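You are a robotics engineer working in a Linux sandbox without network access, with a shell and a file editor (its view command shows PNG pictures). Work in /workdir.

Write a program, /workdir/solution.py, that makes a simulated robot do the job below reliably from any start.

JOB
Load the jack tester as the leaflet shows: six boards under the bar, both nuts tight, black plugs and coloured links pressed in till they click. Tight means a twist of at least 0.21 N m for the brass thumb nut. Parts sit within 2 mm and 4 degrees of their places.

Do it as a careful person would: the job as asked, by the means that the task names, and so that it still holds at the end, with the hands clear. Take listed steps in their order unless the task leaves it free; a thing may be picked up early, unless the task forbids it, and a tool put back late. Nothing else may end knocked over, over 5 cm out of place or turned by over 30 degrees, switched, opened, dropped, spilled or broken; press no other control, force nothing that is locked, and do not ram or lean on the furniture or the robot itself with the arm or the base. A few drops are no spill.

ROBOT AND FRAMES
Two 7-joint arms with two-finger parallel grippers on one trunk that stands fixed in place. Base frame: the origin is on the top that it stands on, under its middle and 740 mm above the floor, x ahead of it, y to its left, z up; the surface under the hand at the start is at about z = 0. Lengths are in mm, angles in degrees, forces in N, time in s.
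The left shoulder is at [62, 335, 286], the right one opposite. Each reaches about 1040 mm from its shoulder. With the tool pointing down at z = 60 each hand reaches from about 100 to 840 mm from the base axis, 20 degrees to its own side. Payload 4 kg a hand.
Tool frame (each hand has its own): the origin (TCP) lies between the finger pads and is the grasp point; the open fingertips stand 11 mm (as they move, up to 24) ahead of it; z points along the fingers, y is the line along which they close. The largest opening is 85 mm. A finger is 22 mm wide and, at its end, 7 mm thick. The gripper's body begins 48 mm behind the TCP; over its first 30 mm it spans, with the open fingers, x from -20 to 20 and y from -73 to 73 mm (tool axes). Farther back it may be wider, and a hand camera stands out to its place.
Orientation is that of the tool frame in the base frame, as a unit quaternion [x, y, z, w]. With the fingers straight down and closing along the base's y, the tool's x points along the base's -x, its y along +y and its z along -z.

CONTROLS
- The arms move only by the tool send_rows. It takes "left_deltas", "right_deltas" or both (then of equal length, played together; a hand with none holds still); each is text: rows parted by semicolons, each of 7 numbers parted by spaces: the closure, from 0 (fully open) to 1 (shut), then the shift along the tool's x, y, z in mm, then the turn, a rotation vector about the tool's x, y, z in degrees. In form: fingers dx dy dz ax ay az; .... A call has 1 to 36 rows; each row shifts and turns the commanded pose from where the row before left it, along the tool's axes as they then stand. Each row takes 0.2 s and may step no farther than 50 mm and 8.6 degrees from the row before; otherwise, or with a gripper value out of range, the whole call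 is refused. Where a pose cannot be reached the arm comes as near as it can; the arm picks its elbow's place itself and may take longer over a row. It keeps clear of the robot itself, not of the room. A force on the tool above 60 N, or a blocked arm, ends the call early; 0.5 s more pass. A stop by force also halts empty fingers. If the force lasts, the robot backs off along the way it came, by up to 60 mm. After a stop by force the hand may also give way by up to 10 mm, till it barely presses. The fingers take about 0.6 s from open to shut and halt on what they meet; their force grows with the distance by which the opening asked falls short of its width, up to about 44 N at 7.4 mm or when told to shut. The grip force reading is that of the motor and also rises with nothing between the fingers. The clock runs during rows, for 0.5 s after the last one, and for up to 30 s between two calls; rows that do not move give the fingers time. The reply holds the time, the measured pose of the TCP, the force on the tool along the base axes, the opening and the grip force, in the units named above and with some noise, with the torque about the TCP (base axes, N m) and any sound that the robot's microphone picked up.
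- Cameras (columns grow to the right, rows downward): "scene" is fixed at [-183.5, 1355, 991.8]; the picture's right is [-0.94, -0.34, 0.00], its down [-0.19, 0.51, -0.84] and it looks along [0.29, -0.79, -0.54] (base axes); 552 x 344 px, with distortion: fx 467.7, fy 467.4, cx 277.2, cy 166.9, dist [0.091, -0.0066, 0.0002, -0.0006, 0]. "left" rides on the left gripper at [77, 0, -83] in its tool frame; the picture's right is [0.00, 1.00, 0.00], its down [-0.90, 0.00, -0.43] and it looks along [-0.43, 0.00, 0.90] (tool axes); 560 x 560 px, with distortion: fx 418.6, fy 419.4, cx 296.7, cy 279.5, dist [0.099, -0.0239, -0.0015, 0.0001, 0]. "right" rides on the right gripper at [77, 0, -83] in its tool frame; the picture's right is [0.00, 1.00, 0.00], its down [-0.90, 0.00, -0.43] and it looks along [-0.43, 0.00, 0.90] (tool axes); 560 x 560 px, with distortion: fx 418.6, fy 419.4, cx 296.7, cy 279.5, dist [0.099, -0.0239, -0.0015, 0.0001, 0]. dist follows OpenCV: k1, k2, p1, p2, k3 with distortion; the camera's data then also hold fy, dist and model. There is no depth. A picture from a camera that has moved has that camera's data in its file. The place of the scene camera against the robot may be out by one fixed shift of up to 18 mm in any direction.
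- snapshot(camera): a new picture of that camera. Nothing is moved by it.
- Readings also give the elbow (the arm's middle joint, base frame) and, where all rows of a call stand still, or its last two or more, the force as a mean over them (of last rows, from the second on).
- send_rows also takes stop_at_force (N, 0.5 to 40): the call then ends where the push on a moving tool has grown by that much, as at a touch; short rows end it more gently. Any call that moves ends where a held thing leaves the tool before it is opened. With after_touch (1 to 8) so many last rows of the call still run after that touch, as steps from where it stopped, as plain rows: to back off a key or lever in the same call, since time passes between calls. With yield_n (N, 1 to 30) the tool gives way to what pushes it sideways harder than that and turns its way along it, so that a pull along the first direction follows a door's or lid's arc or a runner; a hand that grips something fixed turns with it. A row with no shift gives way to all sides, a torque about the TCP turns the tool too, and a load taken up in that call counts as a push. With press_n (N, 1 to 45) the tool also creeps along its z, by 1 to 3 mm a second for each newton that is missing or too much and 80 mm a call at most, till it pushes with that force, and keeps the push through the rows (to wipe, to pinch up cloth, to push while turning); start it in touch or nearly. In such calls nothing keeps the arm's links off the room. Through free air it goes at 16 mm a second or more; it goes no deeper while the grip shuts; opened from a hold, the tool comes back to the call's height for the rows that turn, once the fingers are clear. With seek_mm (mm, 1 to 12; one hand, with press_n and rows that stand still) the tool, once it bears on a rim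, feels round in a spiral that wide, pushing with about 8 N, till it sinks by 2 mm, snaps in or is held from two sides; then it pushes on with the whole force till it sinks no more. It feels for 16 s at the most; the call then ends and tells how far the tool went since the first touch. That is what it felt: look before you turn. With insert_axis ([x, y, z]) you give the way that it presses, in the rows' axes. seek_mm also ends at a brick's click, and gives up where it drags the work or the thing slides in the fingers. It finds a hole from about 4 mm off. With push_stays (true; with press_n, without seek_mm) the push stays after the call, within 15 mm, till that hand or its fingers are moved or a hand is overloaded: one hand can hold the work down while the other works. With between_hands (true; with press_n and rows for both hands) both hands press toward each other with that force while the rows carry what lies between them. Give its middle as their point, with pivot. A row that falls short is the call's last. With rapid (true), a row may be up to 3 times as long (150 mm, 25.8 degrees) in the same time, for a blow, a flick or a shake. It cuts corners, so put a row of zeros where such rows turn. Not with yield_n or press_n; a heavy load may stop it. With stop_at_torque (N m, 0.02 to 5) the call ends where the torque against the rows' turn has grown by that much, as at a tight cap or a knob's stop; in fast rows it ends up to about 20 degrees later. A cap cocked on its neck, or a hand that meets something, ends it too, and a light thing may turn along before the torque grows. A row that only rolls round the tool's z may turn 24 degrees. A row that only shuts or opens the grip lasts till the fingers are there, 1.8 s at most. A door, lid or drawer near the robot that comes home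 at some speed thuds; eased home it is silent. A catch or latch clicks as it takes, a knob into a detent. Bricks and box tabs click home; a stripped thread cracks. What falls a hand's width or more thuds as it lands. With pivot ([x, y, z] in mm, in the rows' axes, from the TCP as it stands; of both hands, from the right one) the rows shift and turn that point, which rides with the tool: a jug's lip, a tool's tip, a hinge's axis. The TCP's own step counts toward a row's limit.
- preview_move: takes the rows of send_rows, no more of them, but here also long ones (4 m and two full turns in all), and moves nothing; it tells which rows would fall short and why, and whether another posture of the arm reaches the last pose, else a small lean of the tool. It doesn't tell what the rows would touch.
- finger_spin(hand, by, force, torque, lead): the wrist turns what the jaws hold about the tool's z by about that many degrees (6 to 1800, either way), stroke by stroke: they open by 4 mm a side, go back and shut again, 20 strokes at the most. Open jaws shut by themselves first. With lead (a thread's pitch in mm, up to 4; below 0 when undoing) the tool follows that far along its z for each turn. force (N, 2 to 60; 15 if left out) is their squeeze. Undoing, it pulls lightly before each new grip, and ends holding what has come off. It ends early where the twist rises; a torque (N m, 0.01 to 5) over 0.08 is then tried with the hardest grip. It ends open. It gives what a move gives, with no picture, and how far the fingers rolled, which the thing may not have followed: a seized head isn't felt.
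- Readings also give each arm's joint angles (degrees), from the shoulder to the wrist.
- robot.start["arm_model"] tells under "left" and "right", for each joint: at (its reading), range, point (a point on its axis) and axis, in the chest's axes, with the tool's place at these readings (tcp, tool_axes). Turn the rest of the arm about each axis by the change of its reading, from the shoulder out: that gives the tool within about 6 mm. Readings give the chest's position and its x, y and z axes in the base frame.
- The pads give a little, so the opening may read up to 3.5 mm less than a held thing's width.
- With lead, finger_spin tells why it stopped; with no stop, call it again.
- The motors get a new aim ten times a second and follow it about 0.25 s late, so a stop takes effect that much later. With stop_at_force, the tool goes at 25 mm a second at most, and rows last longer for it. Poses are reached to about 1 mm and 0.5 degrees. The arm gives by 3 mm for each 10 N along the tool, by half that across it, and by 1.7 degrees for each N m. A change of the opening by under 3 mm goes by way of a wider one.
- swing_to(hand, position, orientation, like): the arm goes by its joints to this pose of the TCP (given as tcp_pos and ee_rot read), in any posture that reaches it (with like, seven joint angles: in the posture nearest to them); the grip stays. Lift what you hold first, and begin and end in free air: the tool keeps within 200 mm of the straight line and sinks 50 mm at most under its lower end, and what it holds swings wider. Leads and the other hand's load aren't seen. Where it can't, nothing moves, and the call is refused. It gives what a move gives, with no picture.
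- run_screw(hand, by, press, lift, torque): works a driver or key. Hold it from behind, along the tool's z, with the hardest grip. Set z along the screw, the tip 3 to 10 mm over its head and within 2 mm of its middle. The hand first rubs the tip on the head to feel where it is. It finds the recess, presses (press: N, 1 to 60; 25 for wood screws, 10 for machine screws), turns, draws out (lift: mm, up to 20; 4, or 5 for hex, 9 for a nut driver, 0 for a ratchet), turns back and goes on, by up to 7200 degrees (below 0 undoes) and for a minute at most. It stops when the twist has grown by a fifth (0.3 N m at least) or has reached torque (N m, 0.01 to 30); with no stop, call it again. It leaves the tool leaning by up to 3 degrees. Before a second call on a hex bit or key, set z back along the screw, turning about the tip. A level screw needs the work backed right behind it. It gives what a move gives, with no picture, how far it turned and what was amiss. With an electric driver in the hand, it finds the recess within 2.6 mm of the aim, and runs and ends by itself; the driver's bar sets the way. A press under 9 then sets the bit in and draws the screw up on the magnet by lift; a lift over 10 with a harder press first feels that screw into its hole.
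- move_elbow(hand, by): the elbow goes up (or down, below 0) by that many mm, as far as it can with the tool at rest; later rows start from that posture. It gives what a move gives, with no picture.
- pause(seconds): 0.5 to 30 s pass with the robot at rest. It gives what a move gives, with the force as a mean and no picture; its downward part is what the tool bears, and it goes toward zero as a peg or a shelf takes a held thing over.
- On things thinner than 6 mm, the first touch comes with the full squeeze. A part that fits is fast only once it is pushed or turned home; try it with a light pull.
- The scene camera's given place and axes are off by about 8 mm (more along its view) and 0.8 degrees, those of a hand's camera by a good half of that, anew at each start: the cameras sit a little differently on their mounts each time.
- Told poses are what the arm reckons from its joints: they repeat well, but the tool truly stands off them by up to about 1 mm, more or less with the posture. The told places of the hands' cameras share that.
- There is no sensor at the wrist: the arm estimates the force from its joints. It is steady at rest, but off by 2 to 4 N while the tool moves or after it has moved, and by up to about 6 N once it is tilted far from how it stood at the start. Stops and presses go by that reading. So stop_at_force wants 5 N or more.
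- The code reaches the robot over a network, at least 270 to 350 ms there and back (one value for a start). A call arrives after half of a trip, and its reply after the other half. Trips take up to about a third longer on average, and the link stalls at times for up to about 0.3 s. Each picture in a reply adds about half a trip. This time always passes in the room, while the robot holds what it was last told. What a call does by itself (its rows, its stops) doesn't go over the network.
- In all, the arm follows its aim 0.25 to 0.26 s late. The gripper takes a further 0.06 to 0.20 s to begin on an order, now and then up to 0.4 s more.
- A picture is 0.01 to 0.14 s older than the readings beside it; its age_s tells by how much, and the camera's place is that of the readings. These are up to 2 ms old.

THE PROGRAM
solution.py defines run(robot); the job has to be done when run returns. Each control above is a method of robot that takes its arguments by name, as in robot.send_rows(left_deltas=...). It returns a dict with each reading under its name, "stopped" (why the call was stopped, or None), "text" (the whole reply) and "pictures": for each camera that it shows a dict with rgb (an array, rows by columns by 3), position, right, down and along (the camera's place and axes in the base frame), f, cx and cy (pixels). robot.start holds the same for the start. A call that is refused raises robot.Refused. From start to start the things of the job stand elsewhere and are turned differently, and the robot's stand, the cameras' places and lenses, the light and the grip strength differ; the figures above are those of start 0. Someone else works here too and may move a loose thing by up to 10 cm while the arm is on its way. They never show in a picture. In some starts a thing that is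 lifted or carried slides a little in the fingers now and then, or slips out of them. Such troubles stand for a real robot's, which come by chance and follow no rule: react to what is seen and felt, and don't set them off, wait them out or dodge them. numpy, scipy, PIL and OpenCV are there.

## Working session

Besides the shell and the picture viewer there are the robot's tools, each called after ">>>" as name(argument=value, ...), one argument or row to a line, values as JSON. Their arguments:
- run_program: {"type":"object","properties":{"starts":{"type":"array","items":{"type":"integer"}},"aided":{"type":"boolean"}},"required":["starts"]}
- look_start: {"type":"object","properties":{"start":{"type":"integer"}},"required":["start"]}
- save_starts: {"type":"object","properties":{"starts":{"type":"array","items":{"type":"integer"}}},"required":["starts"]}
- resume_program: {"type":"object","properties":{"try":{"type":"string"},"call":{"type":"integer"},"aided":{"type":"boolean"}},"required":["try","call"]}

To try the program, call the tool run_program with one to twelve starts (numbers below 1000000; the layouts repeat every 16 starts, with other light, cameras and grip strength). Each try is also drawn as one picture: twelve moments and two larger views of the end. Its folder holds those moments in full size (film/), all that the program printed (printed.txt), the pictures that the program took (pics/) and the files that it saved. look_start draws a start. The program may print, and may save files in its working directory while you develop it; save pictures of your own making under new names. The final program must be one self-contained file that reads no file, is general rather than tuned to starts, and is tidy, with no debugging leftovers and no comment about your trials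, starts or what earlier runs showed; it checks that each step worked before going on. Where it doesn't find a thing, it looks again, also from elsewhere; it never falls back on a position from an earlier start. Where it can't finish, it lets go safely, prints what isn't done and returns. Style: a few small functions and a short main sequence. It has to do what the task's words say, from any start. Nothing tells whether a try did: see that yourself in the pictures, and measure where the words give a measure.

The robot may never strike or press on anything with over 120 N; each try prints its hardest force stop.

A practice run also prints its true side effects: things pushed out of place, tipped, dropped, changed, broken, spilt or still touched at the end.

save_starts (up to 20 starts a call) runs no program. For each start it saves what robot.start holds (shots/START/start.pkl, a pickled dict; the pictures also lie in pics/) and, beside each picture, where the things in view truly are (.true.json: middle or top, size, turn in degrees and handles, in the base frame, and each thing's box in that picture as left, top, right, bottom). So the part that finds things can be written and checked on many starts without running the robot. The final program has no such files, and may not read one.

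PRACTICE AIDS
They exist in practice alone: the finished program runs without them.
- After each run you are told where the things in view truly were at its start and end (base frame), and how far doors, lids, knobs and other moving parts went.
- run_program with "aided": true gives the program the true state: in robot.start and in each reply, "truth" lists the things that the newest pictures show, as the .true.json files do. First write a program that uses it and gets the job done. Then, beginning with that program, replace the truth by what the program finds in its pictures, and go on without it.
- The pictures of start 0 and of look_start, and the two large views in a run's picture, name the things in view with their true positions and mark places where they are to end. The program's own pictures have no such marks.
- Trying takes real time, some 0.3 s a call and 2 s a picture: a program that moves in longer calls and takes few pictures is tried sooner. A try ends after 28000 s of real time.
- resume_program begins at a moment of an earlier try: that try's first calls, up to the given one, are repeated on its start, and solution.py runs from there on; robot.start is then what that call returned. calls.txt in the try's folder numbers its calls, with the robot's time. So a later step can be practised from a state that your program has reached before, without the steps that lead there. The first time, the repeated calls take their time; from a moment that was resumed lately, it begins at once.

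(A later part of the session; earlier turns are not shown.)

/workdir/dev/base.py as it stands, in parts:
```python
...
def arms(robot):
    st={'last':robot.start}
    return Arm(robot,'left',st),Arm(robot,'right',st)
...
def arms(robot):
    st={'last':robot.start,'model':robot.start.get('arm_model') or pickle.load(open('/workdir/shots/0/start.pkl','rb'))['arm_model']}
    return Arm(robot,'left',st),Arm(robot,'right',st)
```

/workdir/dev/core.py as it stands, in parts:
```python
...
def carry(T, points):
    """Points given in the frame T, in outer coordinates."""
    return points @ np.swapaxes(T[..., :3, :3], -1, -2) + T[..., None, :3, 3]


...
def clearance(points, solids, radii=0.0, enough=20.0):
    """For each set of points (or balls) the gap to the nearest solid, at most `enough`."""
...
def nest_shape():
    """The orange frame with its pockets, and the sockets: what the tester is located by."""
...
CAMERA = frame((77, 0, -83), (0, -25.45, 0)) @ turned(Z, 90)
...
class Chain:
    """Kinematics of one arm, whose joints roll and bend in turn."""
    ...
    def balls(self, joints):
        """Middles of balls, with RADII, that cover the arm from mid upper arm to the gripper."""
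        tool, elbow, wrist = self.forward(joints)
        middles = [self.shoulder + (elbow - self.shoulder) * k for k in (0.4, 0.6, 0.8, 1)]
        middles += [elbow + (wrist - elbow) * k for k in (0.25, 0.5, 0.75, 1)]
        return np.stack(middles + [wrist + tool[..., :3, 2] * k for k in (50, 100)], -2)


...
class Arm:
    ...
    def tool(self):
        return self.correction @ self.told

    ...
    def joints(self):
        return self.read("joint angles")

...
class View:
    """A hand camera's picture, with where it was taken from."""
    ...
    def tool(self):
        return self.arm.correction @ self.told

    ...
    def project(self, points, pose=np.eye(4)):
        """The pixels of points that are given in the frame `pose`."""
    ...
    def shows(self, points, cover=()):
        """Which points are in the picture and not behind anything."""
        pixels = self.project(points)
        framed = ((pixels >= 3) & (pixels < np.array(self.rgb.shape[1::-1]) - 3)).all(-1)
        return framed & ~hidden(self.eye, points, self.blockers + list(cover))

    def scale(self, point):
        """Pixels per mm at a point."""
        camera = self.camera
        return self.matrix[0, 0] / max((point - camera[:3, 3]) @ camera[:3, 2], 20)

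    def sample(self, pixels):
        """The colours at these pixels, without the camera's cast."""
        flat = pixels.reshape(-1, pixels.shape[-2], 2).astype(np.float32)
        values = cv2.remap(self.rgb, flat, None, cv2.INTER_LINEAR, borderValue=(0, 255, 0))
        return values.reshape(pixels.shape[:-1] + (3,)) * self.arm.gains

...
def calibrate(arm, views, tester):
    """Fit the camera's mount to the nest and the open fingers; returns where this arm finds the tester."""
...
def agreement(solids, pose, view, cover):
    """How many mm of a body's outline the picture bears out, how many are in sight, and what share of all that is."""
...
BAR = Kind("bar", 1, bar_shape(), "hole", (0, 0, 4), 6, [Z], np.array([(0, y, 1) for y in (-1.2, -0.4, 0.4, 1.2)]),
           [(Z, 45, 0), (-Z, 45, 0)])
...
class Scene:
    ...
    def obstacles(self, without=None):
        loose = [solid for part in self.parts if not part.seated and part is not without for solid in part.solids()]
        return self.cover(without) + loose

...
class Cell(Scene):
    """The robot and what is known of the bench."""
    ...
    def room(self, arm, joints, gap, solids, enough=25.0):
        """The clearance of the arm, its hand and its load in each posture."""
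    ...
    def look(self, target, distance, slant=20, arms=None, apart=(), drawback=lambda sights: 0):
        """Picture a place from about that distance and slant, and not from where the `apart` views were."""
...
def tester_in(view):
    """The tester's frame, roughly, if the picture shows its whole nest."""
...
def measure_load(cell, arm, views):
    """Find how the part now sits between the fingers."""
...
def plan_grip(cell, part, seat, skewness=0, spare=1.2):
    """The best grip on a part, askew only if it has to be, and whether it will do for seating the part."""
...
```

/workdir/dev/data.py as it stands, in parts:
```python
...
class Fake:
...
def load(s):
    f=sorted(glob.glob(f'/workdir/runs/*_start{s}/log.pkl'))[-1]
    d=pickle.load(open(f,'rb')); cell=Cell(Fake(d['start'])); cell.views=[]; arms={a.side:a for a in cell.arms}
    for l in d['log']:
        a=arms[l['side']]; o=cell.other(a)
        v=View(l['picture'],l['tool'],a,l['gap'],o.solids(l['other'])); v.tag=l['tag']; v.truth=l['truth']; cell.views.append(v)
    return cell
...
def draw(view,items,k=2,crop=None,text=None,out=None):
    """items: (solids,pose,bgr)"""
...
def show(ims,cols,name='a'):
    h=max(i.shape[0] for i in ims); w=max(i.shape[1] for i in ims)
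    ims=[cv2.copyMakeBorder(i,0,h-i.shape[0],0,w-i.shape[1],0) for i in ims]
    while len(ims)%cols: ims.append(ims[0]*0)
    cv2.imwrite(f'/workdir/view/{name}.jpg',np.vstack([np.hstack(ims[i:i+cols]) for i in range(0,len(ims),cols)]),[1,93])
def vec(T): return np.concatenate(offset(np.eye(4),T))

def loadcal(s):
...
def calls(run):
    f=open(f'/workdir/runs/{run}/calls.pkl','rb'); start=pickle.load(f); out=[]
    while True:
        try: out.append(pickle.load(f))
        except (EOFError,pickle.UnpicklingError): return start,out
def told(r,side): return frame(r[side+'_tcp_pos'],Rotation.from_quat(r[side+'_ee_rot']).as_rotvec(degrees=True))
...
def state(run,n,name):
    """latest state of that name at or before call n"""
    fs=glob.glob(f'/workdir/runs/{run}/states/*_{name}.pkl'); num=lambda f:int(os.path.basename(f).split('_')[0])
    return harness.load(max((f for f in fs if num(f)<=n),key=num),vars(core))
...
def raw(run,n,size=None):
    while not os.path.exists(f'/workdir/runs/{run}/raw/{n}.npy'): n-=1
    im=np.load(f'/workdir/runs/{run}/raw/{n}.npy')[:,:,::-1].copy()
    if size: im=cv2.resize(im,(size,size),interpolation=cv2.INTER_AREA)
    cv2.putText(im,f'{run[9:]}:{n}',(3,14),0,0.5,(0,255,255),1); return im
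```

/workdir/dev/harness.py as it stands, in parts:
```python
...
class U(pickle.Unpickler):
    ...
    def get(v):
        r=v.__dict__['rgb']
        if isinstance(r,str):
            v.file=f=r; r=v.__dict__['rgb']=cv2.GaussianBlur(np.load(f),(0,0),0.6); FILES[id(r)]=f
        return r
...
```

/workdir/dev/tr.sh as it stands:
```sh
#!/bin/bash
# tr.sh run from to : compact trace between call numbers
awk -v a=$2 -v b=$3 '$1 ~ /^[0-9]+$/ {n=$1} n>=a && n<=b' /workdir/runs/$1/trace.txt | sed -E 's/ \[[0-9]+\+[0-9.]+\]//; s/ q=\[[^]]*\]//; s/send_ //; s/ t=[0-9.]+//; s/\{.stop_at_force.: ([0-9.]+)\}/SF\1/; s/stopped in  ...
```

```bash
cd /workdir/dev; grep -B1 "blocked" ../runs/010*/trace.txt | sed 's/.*010_start//; s/.trace.txt//' | cut -c1-210; cat > t_r2.py <<'E'
from data import *
cell,part,seat=state('010_start7',753,'take')
g,d=plan_grip(cell,part,seat,4); a=g.arm
print(a.joints,g.joints.round(),cell.room(a,g.joints[None],85,cell.obstacles()))
cell,seat=state('010_start7',754,'fill'); a=cell.arms[1]
print(a.joints,[clearance(a.chain.balls(a.joints)[:,None],[s],Chain.RADII[:,None],50).round() for s in cell.leaflets])
cell,seat=state('010_start4',65,'fill')
import traceback
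try: cell.look(carry(cell.tester,np.array([[130,-360,45]]))[0],380,30)
except Exception: print(traceback.format_exc()[-900:])
print([a.joints for a in cell.arms])
E
python3 t_r2.py;  ./tr.sh 010_start4 58 65 150 | uniq | head -20
```

```text
12-778 [1794+3.8] send_ r n=16  t=1979.7 p=[108.2,-601.0,294.1] F=[-0.1,3.3,-1.5] gap=84.9/0.1 q=[-44,-5,34,113,3,71,-154] 
12:779 [1798+1.7] send_ l n=15  t=1981.8 p=[306.8,-150.0,80.5] F=[1.7,-1.5,7.0] gap=23.2/28.8 q=[69,46,-2,83,18,54,-137] stops so far: 1 | stopped in row 7 (left hand): the arm was blocked; the commanded pose i
12:780 [1800+2.1] swing l  t=1984.0 p=[289.6,-150.1,81.4] F=[-19.9,-0.2,-1.5] gap=0.0/22.1 q=[77,44,1,89,26,50,-122] stops so far: 2 | stopped (left hand): the arm was blocked; the commanded pose is now the mea
--
7-      # take_hold right w13 gap23 cost5.3 tilt30 skew[0. 0.] at[ 531.3 -300.9   27.8]
7:754 [1959+3.0] send_ r n=18  t=2010.8 p=[550.0,-298.0,89.4] F=[1.0,-0.6,0.0] gap=84.8/0.2 q=[6,59,2,57,0,93,7] the right forearm leant on something,up to 41 N | hardest press of base,trunk or arm so far: 40 N
[-10.   38.8 -25.  101.3  28.3  45.3  89.3] [ 5. 62.  0. 51.  2. 97.  3.] [-16.91]
[ 5.8 59.3  2.4 57.4  0.2 92.7  6.7] [array([50., 50., 50., 50., 50., 50., 50., 45., 17., 21.]), array([50., 50., 50., 50., 50., 50., 50., 50., 50., 50.])]
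Traceback (most recent call last):
  File "/workdir/dev/t_r2.py", line 9, in <module>
    try: cell.look(carry(cell.tester,np.array([[130,-360,45]]))[0],380,30)
         ~~~~~~~~~^^^^^^^^^^^^^^^^^^^^^^^^^^^^^^^^^^^^^^^^^^^^^^^^^^^^^^^^
  File "/workdir/dev/core.py", line 1157, in look
    self.travel(arm, joints)
    ~~~~~~~~~~~^^^^^^^^^^^^^
  File "/workdir/dev/core.py", line 1109, in travel
    self.park(other)
    ~~~~~~~~~^^^^^^^
  File "/workdir/dev/core.py", line 1124, in park
    self.travel(arm, goal, make_way=False)
    ~~~~~~~~~~~^^^^^^^^^^^^^^^^^^^^^^^^^^^
  File "/workdir/dev/core.py", line 1107, in travel
    path = self.route(arm, goal, solids + other.solids(other.parked if make_way else other.joints))
  File "/workdir/dev/core.py", line 1100, in route
    raise Setback(f"no free way for the {arm.side} arm")
core.Setback: no free way for the left arm

[array([ -69. ,  -37.8, -151. ,   91.1,   15.1,   71.3,   57.9]), array([ 26.9,  30.7, -38.6, 105.1,  22.6,  54.4, -31. ])]
58 r n=3  p=[296.1,-5.2,77.3] F=[-0.4,0.2,3.1] gap=10.9/23.7 
59 r n=3  p=[296.1,-5.1,77.4] F=[-0.2,0.5,3.1] gap=10.9/23.2 
60 r n=3  p=[296.7,-5.9,77.4] F=[0.1,-0.3,3.3] gap=10.9/23.8 
61 r n=10 SF6 p=[297.2,-4.9,72.1] F=[2.7,2.2,4.0] gap=10.9/24.0 STOP7
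      # lower -> [ 1.1  1.2  3.8  0.8 -0.2  0.3]
62 r n=4  p=[295.7,-6.2,80.9] F=[0.9,1.1,2.9] gap=10.9/23.7 
      # PRINT no free way for the left arm
      # lay_down 
63 r n=1  p=[295.8,-6.1,80.9] F=[1.4,1.2,3.1] gap=18.0/0.0 
64 r n=6  p=[297.6,-4.2,151.3] F=[0.0,-0.2,3.2] gap=18.0/0.1 
65 r n=1  p=[297.9,-3.8,151.1] F=[-0.9,-0.3,2.8] gap=85.3/0.0 
      # fill === board y=100
      # PRINT no free way for the left arm
      # fill === board y=100
      # PRINT no free way for the left arm
      # fill === board y=100
      # PRINT no free way for the left arm
      # fill === board y=100
      # PRINT no free way for the left arm
      # fill === board y=100
```

```bash
cd /workdir/dev; cat > t_low.py <<'E'
import glob,re,sys,numpy as np,collections
D=collections.defaultdict(list)
for f in sorted(glob.glob(f'/workdir/runs/{sys.argv[1]}*/trace.txt')):
    s=re.findall(r'\d+',f)[1]
    for l in open(f):
        if l[0].isdigit(): n=l.split()[0]
        if 'fill ===' in l: k=l.split()[-2]
        if 'lower ->' in l:
            v=np.array(l.split('[')[1].split(']')[0].split(),float); D[k].append((s,n,v))
for k,L in D.items():
    if len(sys.argv)>2 and k not in sys.argv[2:]: continue
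    lim={'board':1.7,'bar':1.7,'nut':10.5}.get(k,8)
    ok=[v for s,n,v in L if v[2]<lim]
    print(k,len(L),'ok',len(ok),'h',np.percentile([v[2] for v in ok],[0,25,50,75,100]).round(1),'lat',np.percentile([np.hypot(*v[:2]) for v in ok],[25,50,75,100]).round(1))
    print('   bad:',*[f'{s}:{n}({np.hypot(*v[:2]):.1f},{v[2]})' for s,n,v in L if v[2]>=lim])
E
python3 t_low.py 010; grep -h -A1 "misfit" ../runs/010*/trace.txt | grep -c False;  grep -h "is_seated" ../runs/010*/trace.txt | sort | uniq -c
```

```text
board 79 ok 55 h [-0.6 -0.   0.4  0.6  1.3] lat [0.4 0.5 0.6 1.6]
   bad: 11:114(0.5,2.3) 11:215(0.4,2.5) 11:223(0.6,2.6) 11:235(0.7,1.8) 11:244(1.3,3.6) 12:148(1.0,1.8) 14:90(0.6,2.8) 14:104(0.7,3.1) 14:166(0.5,2.7) 14:309(0.1,2.5) 14:323(0.1,2.5) 14:334(0.7,2.8) 14:346(1.2,2.5) 14:376(0.2,2.0) 2:90(0.6,2.3) 2:219(0.3,1.8) 4:61(1.6,3.8) 5:112(0.4,1.7) 5:124(0.6,1.7) 8:200(0.6,2.6) 8:212(0.2,1.7) 8:220(1.3,2.6) 8:228(0.9,2.3) 8:258(0.2,2.1)
bar 14 ok 8 h [-0.3 -0.   0.   0.3  1.5] lat [0.3 0.7 0.7 0.8]
   bad: 0:238(0.9,3.2) 0:249(0.5,2.1) 8:330(0.6,8.1) 8:342(0.3,10.6) 8:350(0.3,10.9) 8:362(1.1,2.6)
nut 16 ok 15 h [ 6.4  7.5  7.7  7.8 10.4] lat [0.2 0.4 0.4 0.8]
   bad: 6:537(1.2,10.6)
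plug 47 ok 44 h [-1.9  2.   4.8  5.3  7.9] lat [0.2 0.4 0.5 2.1]
   bad: 5:543(0.4,8.3) 5:609(0.1,14.3) 6:1212(0.4,8.1)
link 85 ok 16 h [5.7 6.  6.8 6.9 7.7] lat [0.8 1.1 1.4 2.4]
   bad: 0:667(0.2,14.9) 0:679(0.7,14.8) 0:691(1.5,14.4) 0:699(0.5,14.1) 0:800(0.4,9.4) 0:850(0.5,13.0) 0:862(0.3,10.0) 0:874(0.4,12.2) 0:886(0.2,8.9) 0:912(0.5,9.5) 12:743(1.7,9.4) 12:752(0.7,16.1) 12:826(1.1,10.9) 12:834(0.7,16.1) 12:884(0.1,8.5) 12:892(0.7,9.4) 12:901(0.6,11.6) 14:1229(0.1,18.8) 14:1242(1.2,19.4) 14:1256(1.0,19.3) 14:1268(0.9,19.1) 14:1309(0.5,20.4) 14:1323(0.5,20.1) 14:1337(1.8,13.8) 14:1347(0.8,15.1) 14:1379(0.6,10.7) 14:1448(1.0,14.9) 14:1460(0.4,14.9) 14:1468(0.9,14.3) 14:1480(0.8,16.6) 14:1511(0.7,9.2) 14:1519(0.9,9.3) 14:1531(1.4,9.8) 14:1543(0.9,9.9) 2:1194(0.5,9.4) 2:1242(0.9,10.2) 5:655(0.7,10.5) 5:667(1.1,9.2) 5:679(0.6,10.5) 5:691(1.6,15.9) 5:1036(0.5,9.0) 5:1048(0.2,9.5) 5:1056(1.2,13.6) 5:1068(0.4,8.4) 7:1001(0.1,9.0) 7:1009(0.6,8.5) 7:1017(0.4,9.2) 7:1026(0.7,10.7) 8:1078(0.3,10.8) 8:1087(0.4,10.9) 8:1094(0.6,10.7) 8:1102(0.6,11.0) 8:1184(0.4,8.9) 8:1198(0.6,11.2) 8:1212(0.6,9.0) 8:1226(0.7,10.6) 8:1258(0.4,10.2) 8:1272(0.7,8.7) 8:1286(0.1,8.0) 8:1300(0.8,10.0) 8:1334(0.6,11.3) 8:1345(0.6,10.0) 8:1359(0.9,11.2) 8:1370(0.4,9.8) 8:1400(0.3,11.4) 8:1410(0.7,9.7) 8:1421(0.3,12.4) 8:1434(0.7,9.8) 8:1462(0.4,9.9)
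1
      1       # is_seated -> False
    119       # is_seated -> True
```

```bash
cd /workdir/dev; cat > t_ml.py <<'E'
from data import *
ims=[]
for a in sys.argv[2:]:
    s,n=a.split(':'); cell,arm,views=state(f'{sys.argv[1]}_start{s}',int(n),'measure_load')
    prior=arm.tool@arm.load.in_hand; f=measure_load(cell,arm,views); k=arm.load.part.kind
    for v in views: ims.append(draw(v,[(k.shape,f.pose,(0,255,0)),(nest_shape(),cell.tester,(255,0,255))],4 if k is not BAR else 2,(f.middle,38 if k is not BAR else 150),f'{a} {f.score:.2f}',390))
show(ims,4)
E
python3 t_ml.py 010 11:215 14:309 8:200 14:90 0:667 14:1229 
```

```text
(no output)
```

View /workdir/view/a.jpg

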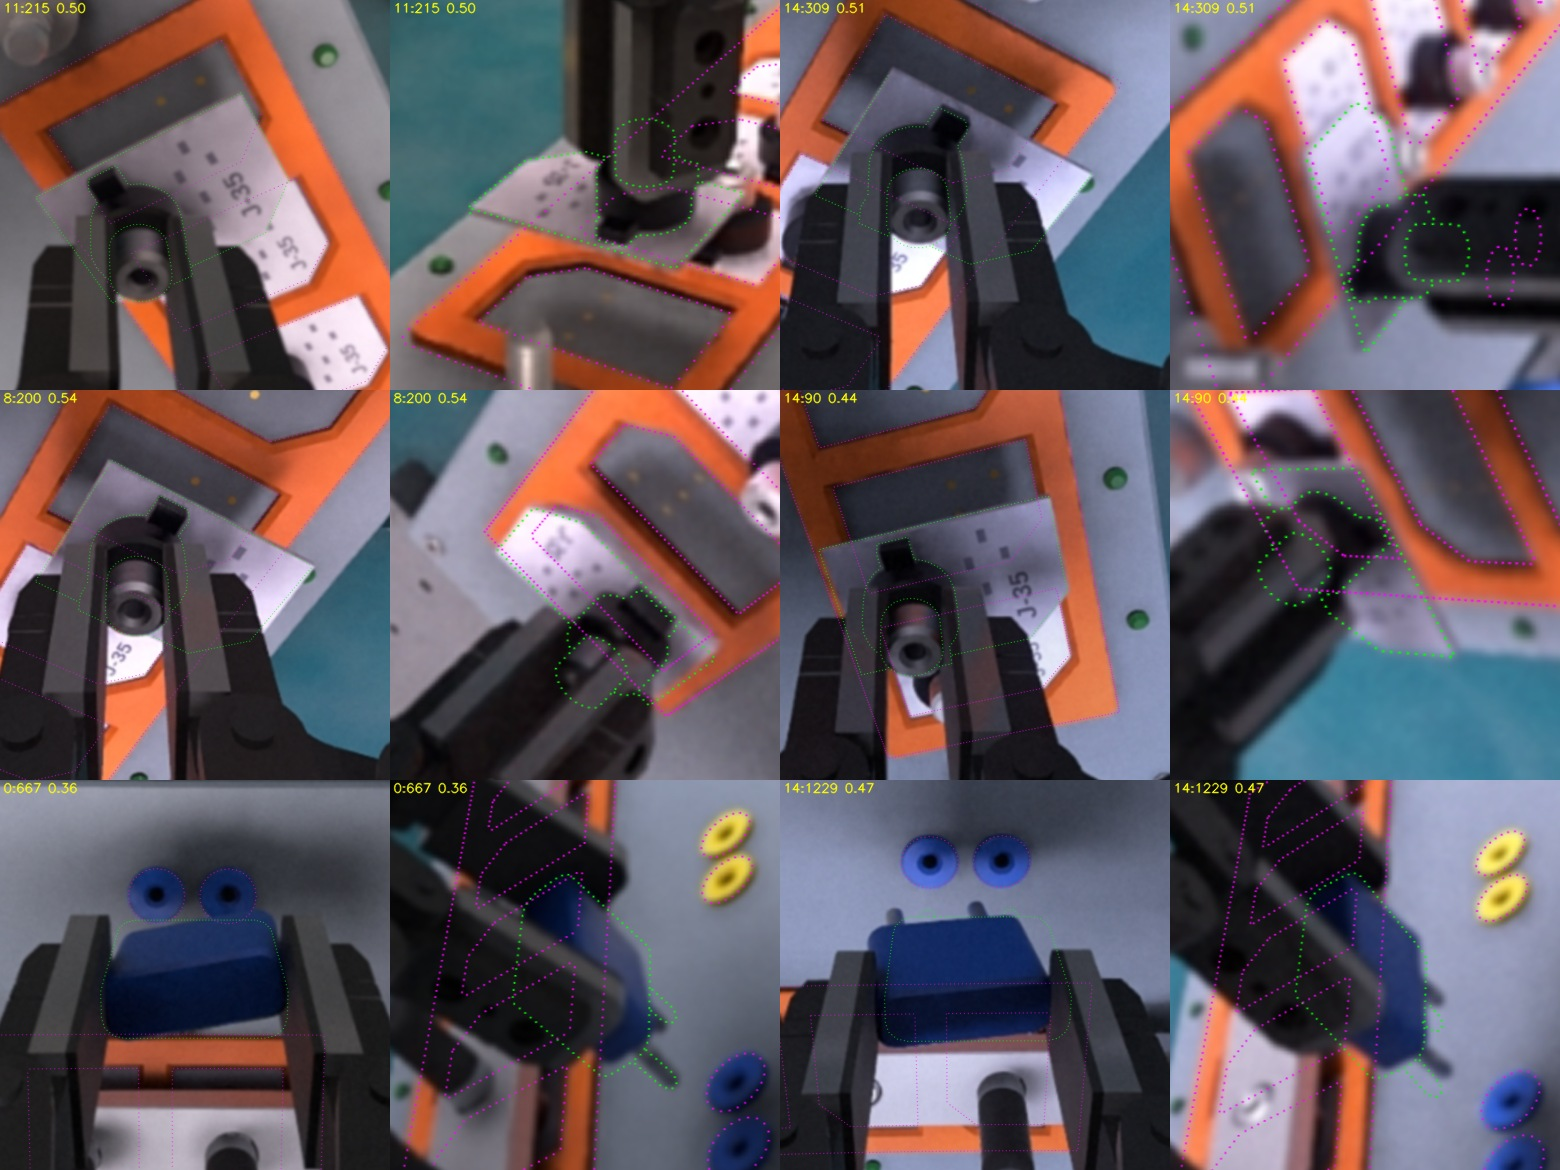

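```bash
cd /workdir/dev; cat > nt.sh <<'E'
#!/bin/bash
# nt.sh run from to [pattern]: notes only
awk -v a=$2 -v b=$3 '$1 ~ /^[0-9]+$/ {n=$1; next} n>=a && n<=b && !/review -> *$/ && !/fill ===/ {$1=""; print n $0}' /workdir/runs/$1/trace.txt | grep -E "${4:-.}" | tr -s ' ' | cut -c1-${5:-150}
E
chmod +x nt.sh; ./nt.sh 010_start14 724 1200 "take|PRINT" | grep -v expected | awk 'NR<=21 || NR>54' ; ./tr.sh 010_start14 732 736; echo; ./nt.sh 010_start8 600 1060 "take |review|PRINT" | grep -v "free way" | head -30; echo;  ./nt.sh 010_start12 325 415 "take|review|lay"; echo; ./nt.sh 010_start2 880 940; ./tr.sh 010_start2 890 897
```

```text
724 PRINT no loose nut is in sight
728 take plug[5,-298,25]t0s0.68
728 take_hold left w13 gap23 cost0.7 tilt15 skew[ 0. -0.] at[321.3 199.9 46.7]
736 PRINT the plug slipped out of the fingers
751 take plug[5,-298,25]t2s0.68
751 take_hold left w13 gap23 cost0.6 tilt2 skew[ 0. -0.] at[320.9 196.9 44.4]
758 PRINT the plug slipped out of the fingers
773 take plug[5,-297,25]t1s0.71
773 take_hold left w13 gap23 cost0.7 tilt15 skew[-0. 0.] at[322. 199.8 46.1]
781 PRINT the plug slipped out of the fingers
796 take plug[5,-298,25]t1s0.69
796 take_hold left w13 gap23 cost0.6 tilt15 skew[-0. 0.] at[321.9 199.3 46.1]
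805 PRINT the plug does not come free
809 take plug[5,-298,25]t0s0.67
809 take_hold left w13 gap23 cost0.6 tilt15 skew[ 0. -0.] at[321. 199.7 46.3]
817 PRINT the plug slipped out of the fingers
832 take plug[5,-298,25]t1s0.69
832 take_hold left w13 gap23 cost0.6 tilt14 skew[-0. 0.] at[322.1 199.2 46.1]
843 PRINT the plug slipped out of the fingers
858 take plug[147,-245,7]t90s0.73
858 take_hold right w13 gap23 cost3.1 tilt30 skew[0. 0.] at[447.2 242.1 27.8]
1132 take plug[4,-298,25]t0s0.76
1132 take_hold left w13 gap23 cost0.6 tilt15 skew[ 0. -0.] at[321. 200. 45.9]
1142 PRINT the plug does not come free
1146 take plug[4,-298,25]t0s0.68
1146 take_hold left w13 gap23 cost0.6 tilt15 skew[-0. 0.] at[320.7 200. 46.3]
1153 PRINT the plug slipped out of the fingers
1168 take plug[128,-373,8]t91s0.83
1168 take_hold right w13 gap23 cost3.2 tilt31 skew[-0. 0.] at[427.5 113.6 27.8]
732 l n=3  p=[325.4,209.3,85.2] F=[0.8,0.8,-0.3] gap=22.4/0.0 
733 l n=11 SF8 p=[321.0,199.4,46.2] F=[1.6,2.6,-0.2] gap=22.4/0.0 
734 l n=1  p=[320.9,199.5,46.5] F=[0.0,0.9,0.9] gap=12.4/37.4 
735 l n=5 SF25 p=[320.8,199.1,54.6] F=[-0.1,1.8,-12.7] gap=12.4/37.5 
736 l n=5  p=[322.3,199.4,90.9] F=[1.3,1.6,-1.7] gap=0.0/31.0 STOP5: the held thing left the tool
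      # PRINT the plug slipped out of the fingers

616 take plug[-179,-340,6]t90s0.83
638 take plug[-181,-341,6]t90s0.82
657 review -> -plug[-180,-341,64]t90s0.00 +plug[-183,-343,7]t90s0.83
661 PRINT no plug is where one was expected
665 take plug[-183,-343,7]t90s0.77
689 take plug[-179,-340,7]t90s0.81
713 take plug[-179,-341,7]t90s0.82
731 review -> -plug[-179,-341,64]t90s0.00 +plug[-177,-341,8]t88s0.84
735 PRINT no plug is where one was expected
739 take plug[-177,-341,7]t91s0.86
763 take plug[-179,-340,7]t90s0.82
783 review -> -plug[-179,-340,64]t90s0.00 +plug[-180,-340,7]t90s0.82
787 PRINT no plug is where one was expected
791 take plug[-180,-340,7]t91s0.79
812 review -> -plug[-180,-341,65]t92s0.00 +plug[-180,-341,6]t90s0.79
816 PRINT no plug is where one was expected
820 take plug[-179,-341,7]t91s0.86
844 take plug[-179,-341,7]t90s0.78
865 take plug[-179,-340,7]t90s0.80
886 review -> -plug[-179,-340,64]t90s0.00 +plug[-181,-343,7]t90s0.86
890 PRINT no plug is where one was expected
894 take plug[-182,-343,7]t90s0.82
914 review -> -plug[-182,-343,63]t90s0.00 +plug[-183,-344,6]t90s0.82
918 PRINT no plug is where one was expected
922 take plug[-183,-344,7]t91s0.84
944 take plug[-180,-340,6]t90s0.82
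969 take plug[-180,-341,6]t90s0.83
991 review -> -plug[-181,-341,63]t90s0.00 +plug[-180,-341,7]t90s0.84
995 PRINT no plug is where one was expected
999 take plug[-180,-341,7]t90s0.77

333 take nut[-116,-220,8]t0s0.71
333 take_hold left w28 gap38 cost2.9 tilt15 skew[-0. 0.] at[ 152.9 -373.9 30.2]
345 lay_down
345 lay_down
354 review -> -nut[-116,-221,65]t0s0.00 +nut[-115,-220,8]t0s0.73
362 take nut[-115,-221,8]t0s0.67
362 take_hold left w28 gap38 cost2.9 tilt15 skew[ 0. -0.] at[ 153.3 -374.8 30.2]
371 lay_down
371 lay_down
380 review -> -nut[-115,-221,65]t0s0.00 +nut[-115,-222,5]t4s0.78
389 take nut[-115,-221,8]t0s0.76
389 take_hold left w28 gap38 cost3.2 tilt15 skew[0. 0.] at[ 154. -375.1 30.2]
400 lay_down
400 lay_down
409 review -> -nut[-114,-221,65]t0s0.00
413 review -> +nut[-195,-329,15]t97s0.85

885 measure_load -> plug lean59 nv2 s0.48 [ 0.2 -0. -1.4 -0. -3.4 0. ]
888 lower -> [ 0.4 0. 0.2 -0. -0.2 -0.2]
902 measure_load -> plug lean62 nv2 s0.42 [-1.8 0.1 1.7 0. -2.9 0. ]
904 lower -> [ 0.1 -0. -0.5 -0. 0.2 -0. ]
918 measure_load -> plug lean65 nv2 s0.68 [ 0.6 0.2 -3.7 0. -9.1 0. ]
923 lower -> [-0.2 0. -0.4 0.1 -0.2 -0.1]
934 PRINT the plug did not go in
934 lay_down
890 l n=3  p=[291.8,-25.2,78.2] F=[-0.6,1.9,10.4] gap=12.5/23.3 
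891 l n=3  p=[291.8,-25.1,78.1] F=[-1.1,2.1,12.7] gap=12.5/24.0 
892 l n=3  p=[291.9,-25.1,78.1] F=[-0.8,3.1,15.0] gap=12.5/23.9 
893 l n=3  p=[291.9,-25.1,78.0] F=[-2.0,3.7,19.2] gap=12.5/24.4 
894 l n=3  p=[291.9,-25.1,78.0] F=[-2.3,3.7,21.9] gap=12.5/23.7 
895 l n=3  p=[291.9,-25.1,77.9] F=[-3.1,3.6,25.8] gap=12.5/23.9 
896 l n=3  p=[291.9,-25.1,77.9] F=[-3.3,3.4,28.3] gap=12.5/24.0 
897 l n=6  p=[292.1,-25.3,81.5] F=[0.6,-1.0,-0.1] gap=12.5/24.2 
```

```bash
cd /workdir/dev; grep -A1 "stop_at_force': 25" ../runs/010_start14/trace.txt | awk '$1>730 && $1<1160' | sed -E 's/ \[[0-9]+\+[0-9.]+\]//; s/ q=\[[^]]*\]//; s/send_ //; s/ t=[0-9.]+//; s/\{.*\}//; s/stopped in row ([0-9]+).*/STOP\1/' | head -24; grep -h "take plug" ../runs/010*/trace.txt | grep -E "t[0-9]s|t[1-7][0-9]s" | sed 's/.*take//' | cut -c1-18| sort | uniq -c | tr '\n' ' '; python3 - <<'E'
from data import *
ims=[]
for n in (728,751):
    cell,part,seat=state('010_start14',n,'take')
    for v in part.views[:2]: ims.append(draw(v,[(part.kind.shape,part.pose,(0,255,0))],4,(part.middle,45),str(n),390))
ims+=[raw('010_start13',n,390) for n in (2,4,6,8)]
show(ims,4)
E
./tr.sh 010_start13 1 9 100
```

```text
735 l n=5  p=[320.8,199.1,54.6] F=[-0.1,1.8,-12.7] gap=12.4/37.5 
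736 l n=5  p=[322.3,199.4,90.9] F=[1.3,1.6,-1.7] gap=0.0/31.0 STOP5
757 l n=5  p=[320.6,197.5,53.2] F=[2.9,-0.4,-10.3] gap=12.8/37.9 
758 l n=5  p=[320.5,196.7,88.8] F=[-0.6,1.4,-0.9] gap=0.0/30.6 STOP5
780 l n=5  p=[321.8,199.5,55.0] F=[1.8,-0.7,-9.9] gap=12.8/37.0 
781 l n=5  p=[321.3,200.3,87.3] F=[1.1,1.3,0.0] gap=0.0/28.1 STOP4
802 l n=5  p=[321.9,199.1,51.0] F=[1.8,0.2,1.8] gap=12.8/39.9 STOP5
803 l n=1  p=[322.1,199.0,49.9] F=[2.0,1.3,-0.3] gap=20.0/0.1 
816 l n=5  p=[320.9,199.6,53.9] F=[-0.7,1.1,-6.6] gap=12.4/37.2 
817 l n=5  p=[323.8,199.2,86.3] F=[1.3,0.2,0.6] gap=0.0/30.4 STOP4
842 l n=5  p=[320.9,198.8,54.0] F=[-0.8,0.4,-11.7] gap=12.4/37.8 
843 l n=5  p=[322.4,199.1,88.4] F=[1.8,1.2,-0.4] gap=0.0/29.9 STOP4
868 r n=5  p=[446.4,241.6,39.8] F=[1.4,0.2,1.1] gap=12.8/38.4 
869 r n=5  p=[447.5,242.8,85.0] F=[0.5,-0.1,1.1] gap=12.8/37.7 
901 r n=5  p=[327.4,191.8,50.9] F=[9.9,-2.4,-3.9] gap=12.4/37.4 
902 r n=5  p=[324.9,193.6,95.3] F=[2.1,0.1,1.7] gap=0.0/30.3 STOP5
928 l n=5  p=[319.5,197.0,46.8] F=[0.8,1.5,1.3] gap=12.8/37.7 STOP5
929 l n=1  p=[319.4,196.9,46.2] F=[0.1,2.1,-0.9] gap=19.6/0.0 
942 l n=5  p=[321.2,198.7,50.7] F=[-1.1,1.9,-2.9] gap=12.8/38.1 STOP5
943 l n=1  p=[321.9,199.8,50.9] F=[1.4,2.5,-0.6] gap=19.2/0.1 
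955 l n=5  p=[319.6,197.1,53.9] F=[2.4,1.7,-8.9] gap=12.8/36.9 
956 l n=5  p=[319.3,197.3,86.6] F=[0.1,3.0,-0.1] gap=0.0/30.3 STOP4
977 l n=5  p=[321.0,198.7,54.4] F=[-0.2,0.5,-9.8] gap=12.8/37.2 
978 l n=5  p=[321.8,200.4,84.3] F=[0.9,1.6,-1.5] gap=0.0/30.8 STOP4
      1  plug[4,-297,24]t0       3  plug[4,-298,25]t0       4  plug[5,-297,25]t0       1  plug[5,-297,25]t1       5  plug[5,-298,25]t0       3  plug[5,-298,25]t1       1  plug[5,-298,25]t2       1  plug[6,-298,24]t1 1 r n=7  p=[265.3,142.7,385.8] F=[0.7,-1.8,-2.7] gap=85.2/0.0 
2 snaps r
3 l n=9  p=[363.3,449.5,159.0] F=[1.9,-0.4,0.1] gap=85.2/0.0 
4 snaps l
5 r n=27  p=[105.2,-599.8,295.1] F=[-1.3,0.0,-1.4] gap=85.2/0.0 
6 swing r  p=[108.7,-600.4,294.2] F=[-0.2,-0.8,-0.4] gap=85.2/0.2 
7 l n=13  p=[322.5,321.9,147.9] F=[-1.6,-0.1,0.3] gap=85.2/0.1 
8 snaps l
9 l n=16  p=[264.3,409.5,176.8] F=[0.6,-0.5,0.1] gap=85.2/0.1 
```

View /workdir/view/a.jpg

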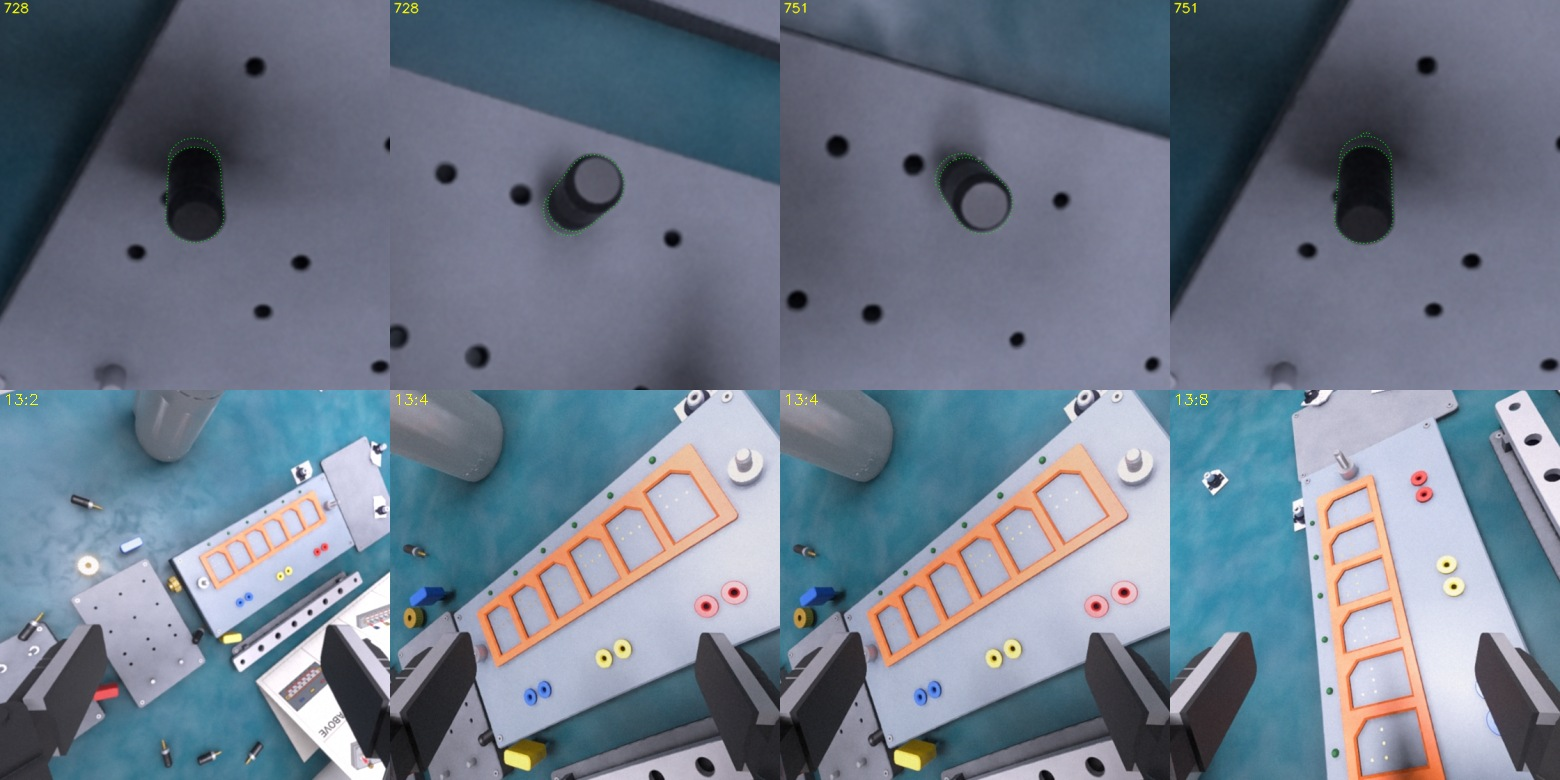

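```bash
cd /workdir/dev; python3 - <<'E'
from data import *
cell=loadcal(13); P=carry(cell.tester,np.array([[5,-260,17.]]))[0]
vs=sorted([v for v in cell.views if v.shows(P+np.array([[90,55,5],[-90,-55,5],[-90,55,5],[90,-55,5]])).all()],key=lambda v:-v.scale(P))
v=vs[0]; xs=np.arange(-94,104,.5); ys=np.arange(-323,-198,.5)
G=np.stack(np.meshgrid(xs,ys,17.),-1)[:,:,0]; im=v.sample(v.project(carry(cell.tester,G)))[...,1]
n,l,st,c=cv2.connectedComponentsWithStats(np.uint8(im<0.5*np.median(im)))
print([(round(xs[0]+x/2,1),round(ys[0]+y/2,1),round(float(np.sqrt(s[4]/np.pi)),1)) for (x,y),s in zip(c.tolist(),st) if 15<s[4]<300])
E
grep -c . ../runs/010_start13/trace.txt; ls ../runs/010_start13/pics | tr '\n' ' '; cat ../runs/010_start13/pics/004_left.json
```

```text
[(np.float64(17.1), np.float64(-298.5), 4.3), (np.float64(36.2), np.float64(-298.5), 4.0), (np.float64(-65.2), np.float64(-298.5), 3.7), (np.float64(-23.3), np.float64(-298.5), 3.7), (np.float64(-65.2), np.float64(-258.8), 3.8), (np.float64(17.2), np.float64(-258.6), 4.1), (np.float64(36.2), np.float64(-258.6), 4.0), (np.float64(-23.1), np.float64(-258.6), 3.6), (np.float64(17.2), np.float64(-218.8), 4.1), (np.float64(36.1), np.float64(-218.7), 4.3), (np.float64(-65.0), np.float64(-218.8), 3.5), (np.float64(-23.3), np.float64(-218.7), 3.7), (np.float64(59.9), np.float64(-199.6), 6.1)]
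33
000_left.json 000_left.png 000_right.json 000_right.png 000_scene.json 000_scene.png 002_right.json 002_right.png 005_left.json 005_left.png 011_left.json 011_left.png 013_left.json 013_left.png 017_left.json 017_left.png 020_left.json 020_left.png 022_left.json 022_left.png 025_left.json 025_left.png 027_left.json 027_left.png 030_left.json 030_left.png cat: ../runs/010_start13/pics/004_left.json: No such file or directory
```

```bash
cd /workdir/dev; python3 - <<'E'
from data import *
import json
start,C=calls('010_start13'); cell=Cell(Fake(start)); fs=sorted(glob.glob('../runs/010_start13/pics/*.json'))[3:]; V=[]; last=start
for name,k,r in C:
    if isinstance(r,str): continue
    if name=='snapshot':
        f=fs[len(V)]; p=json.load(open(f)); p['rgb']=cv2.imread(f[:-4]+'png')[:,:,::-1].copy(); p.setdefault('f',p.get('fx')); a=cell.arms[k['camera']=='right']
        V.append(View(p,told(last,a.side),a,85,[]))
    else: last=r
T=tester_in(V[0]); print(vec(T))
for own in (V[1:4],V[4:7],V[7:]):
    a=cell.arms[0]; a.mount=CAMERA; t=calibrate(a,own,T); print(vec(t),vec(inv(CAMERA)@a.mount),a.gains,[round(np.divide(*agreement(nest_shape(),t,v,[])[:2]),2) for v in own])
E
```

```text
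[310.62 409.33   0.     0.     0.     0.02]
[310.13 397.86   2.99  -0.     0.02   1.05] [-0.47 -2.53  3.35 -0.88 -0.13 -1.11] [1.  1.  0.9] [np.float64(0.45), np.float64(0.83), np.float64(0.42)]
[311.63 394.5    9.1   -0.01   0.02  -0.25] [-2.68  6.22 -3.16  0.06  0.45  0.02] [1.  1.  0.9] [np.float64(0.45), np.float64(0.92), np.float64(0.84)]
[311.16 394.69  10.25  -0.01   0.02  -0.08] [-3.23  6.84 -4.02  0.18  0.35 -0.17] [1.  1.  0.9] [np.float64(0.85), np.float64(0.92), np.float64(0.43)]
```

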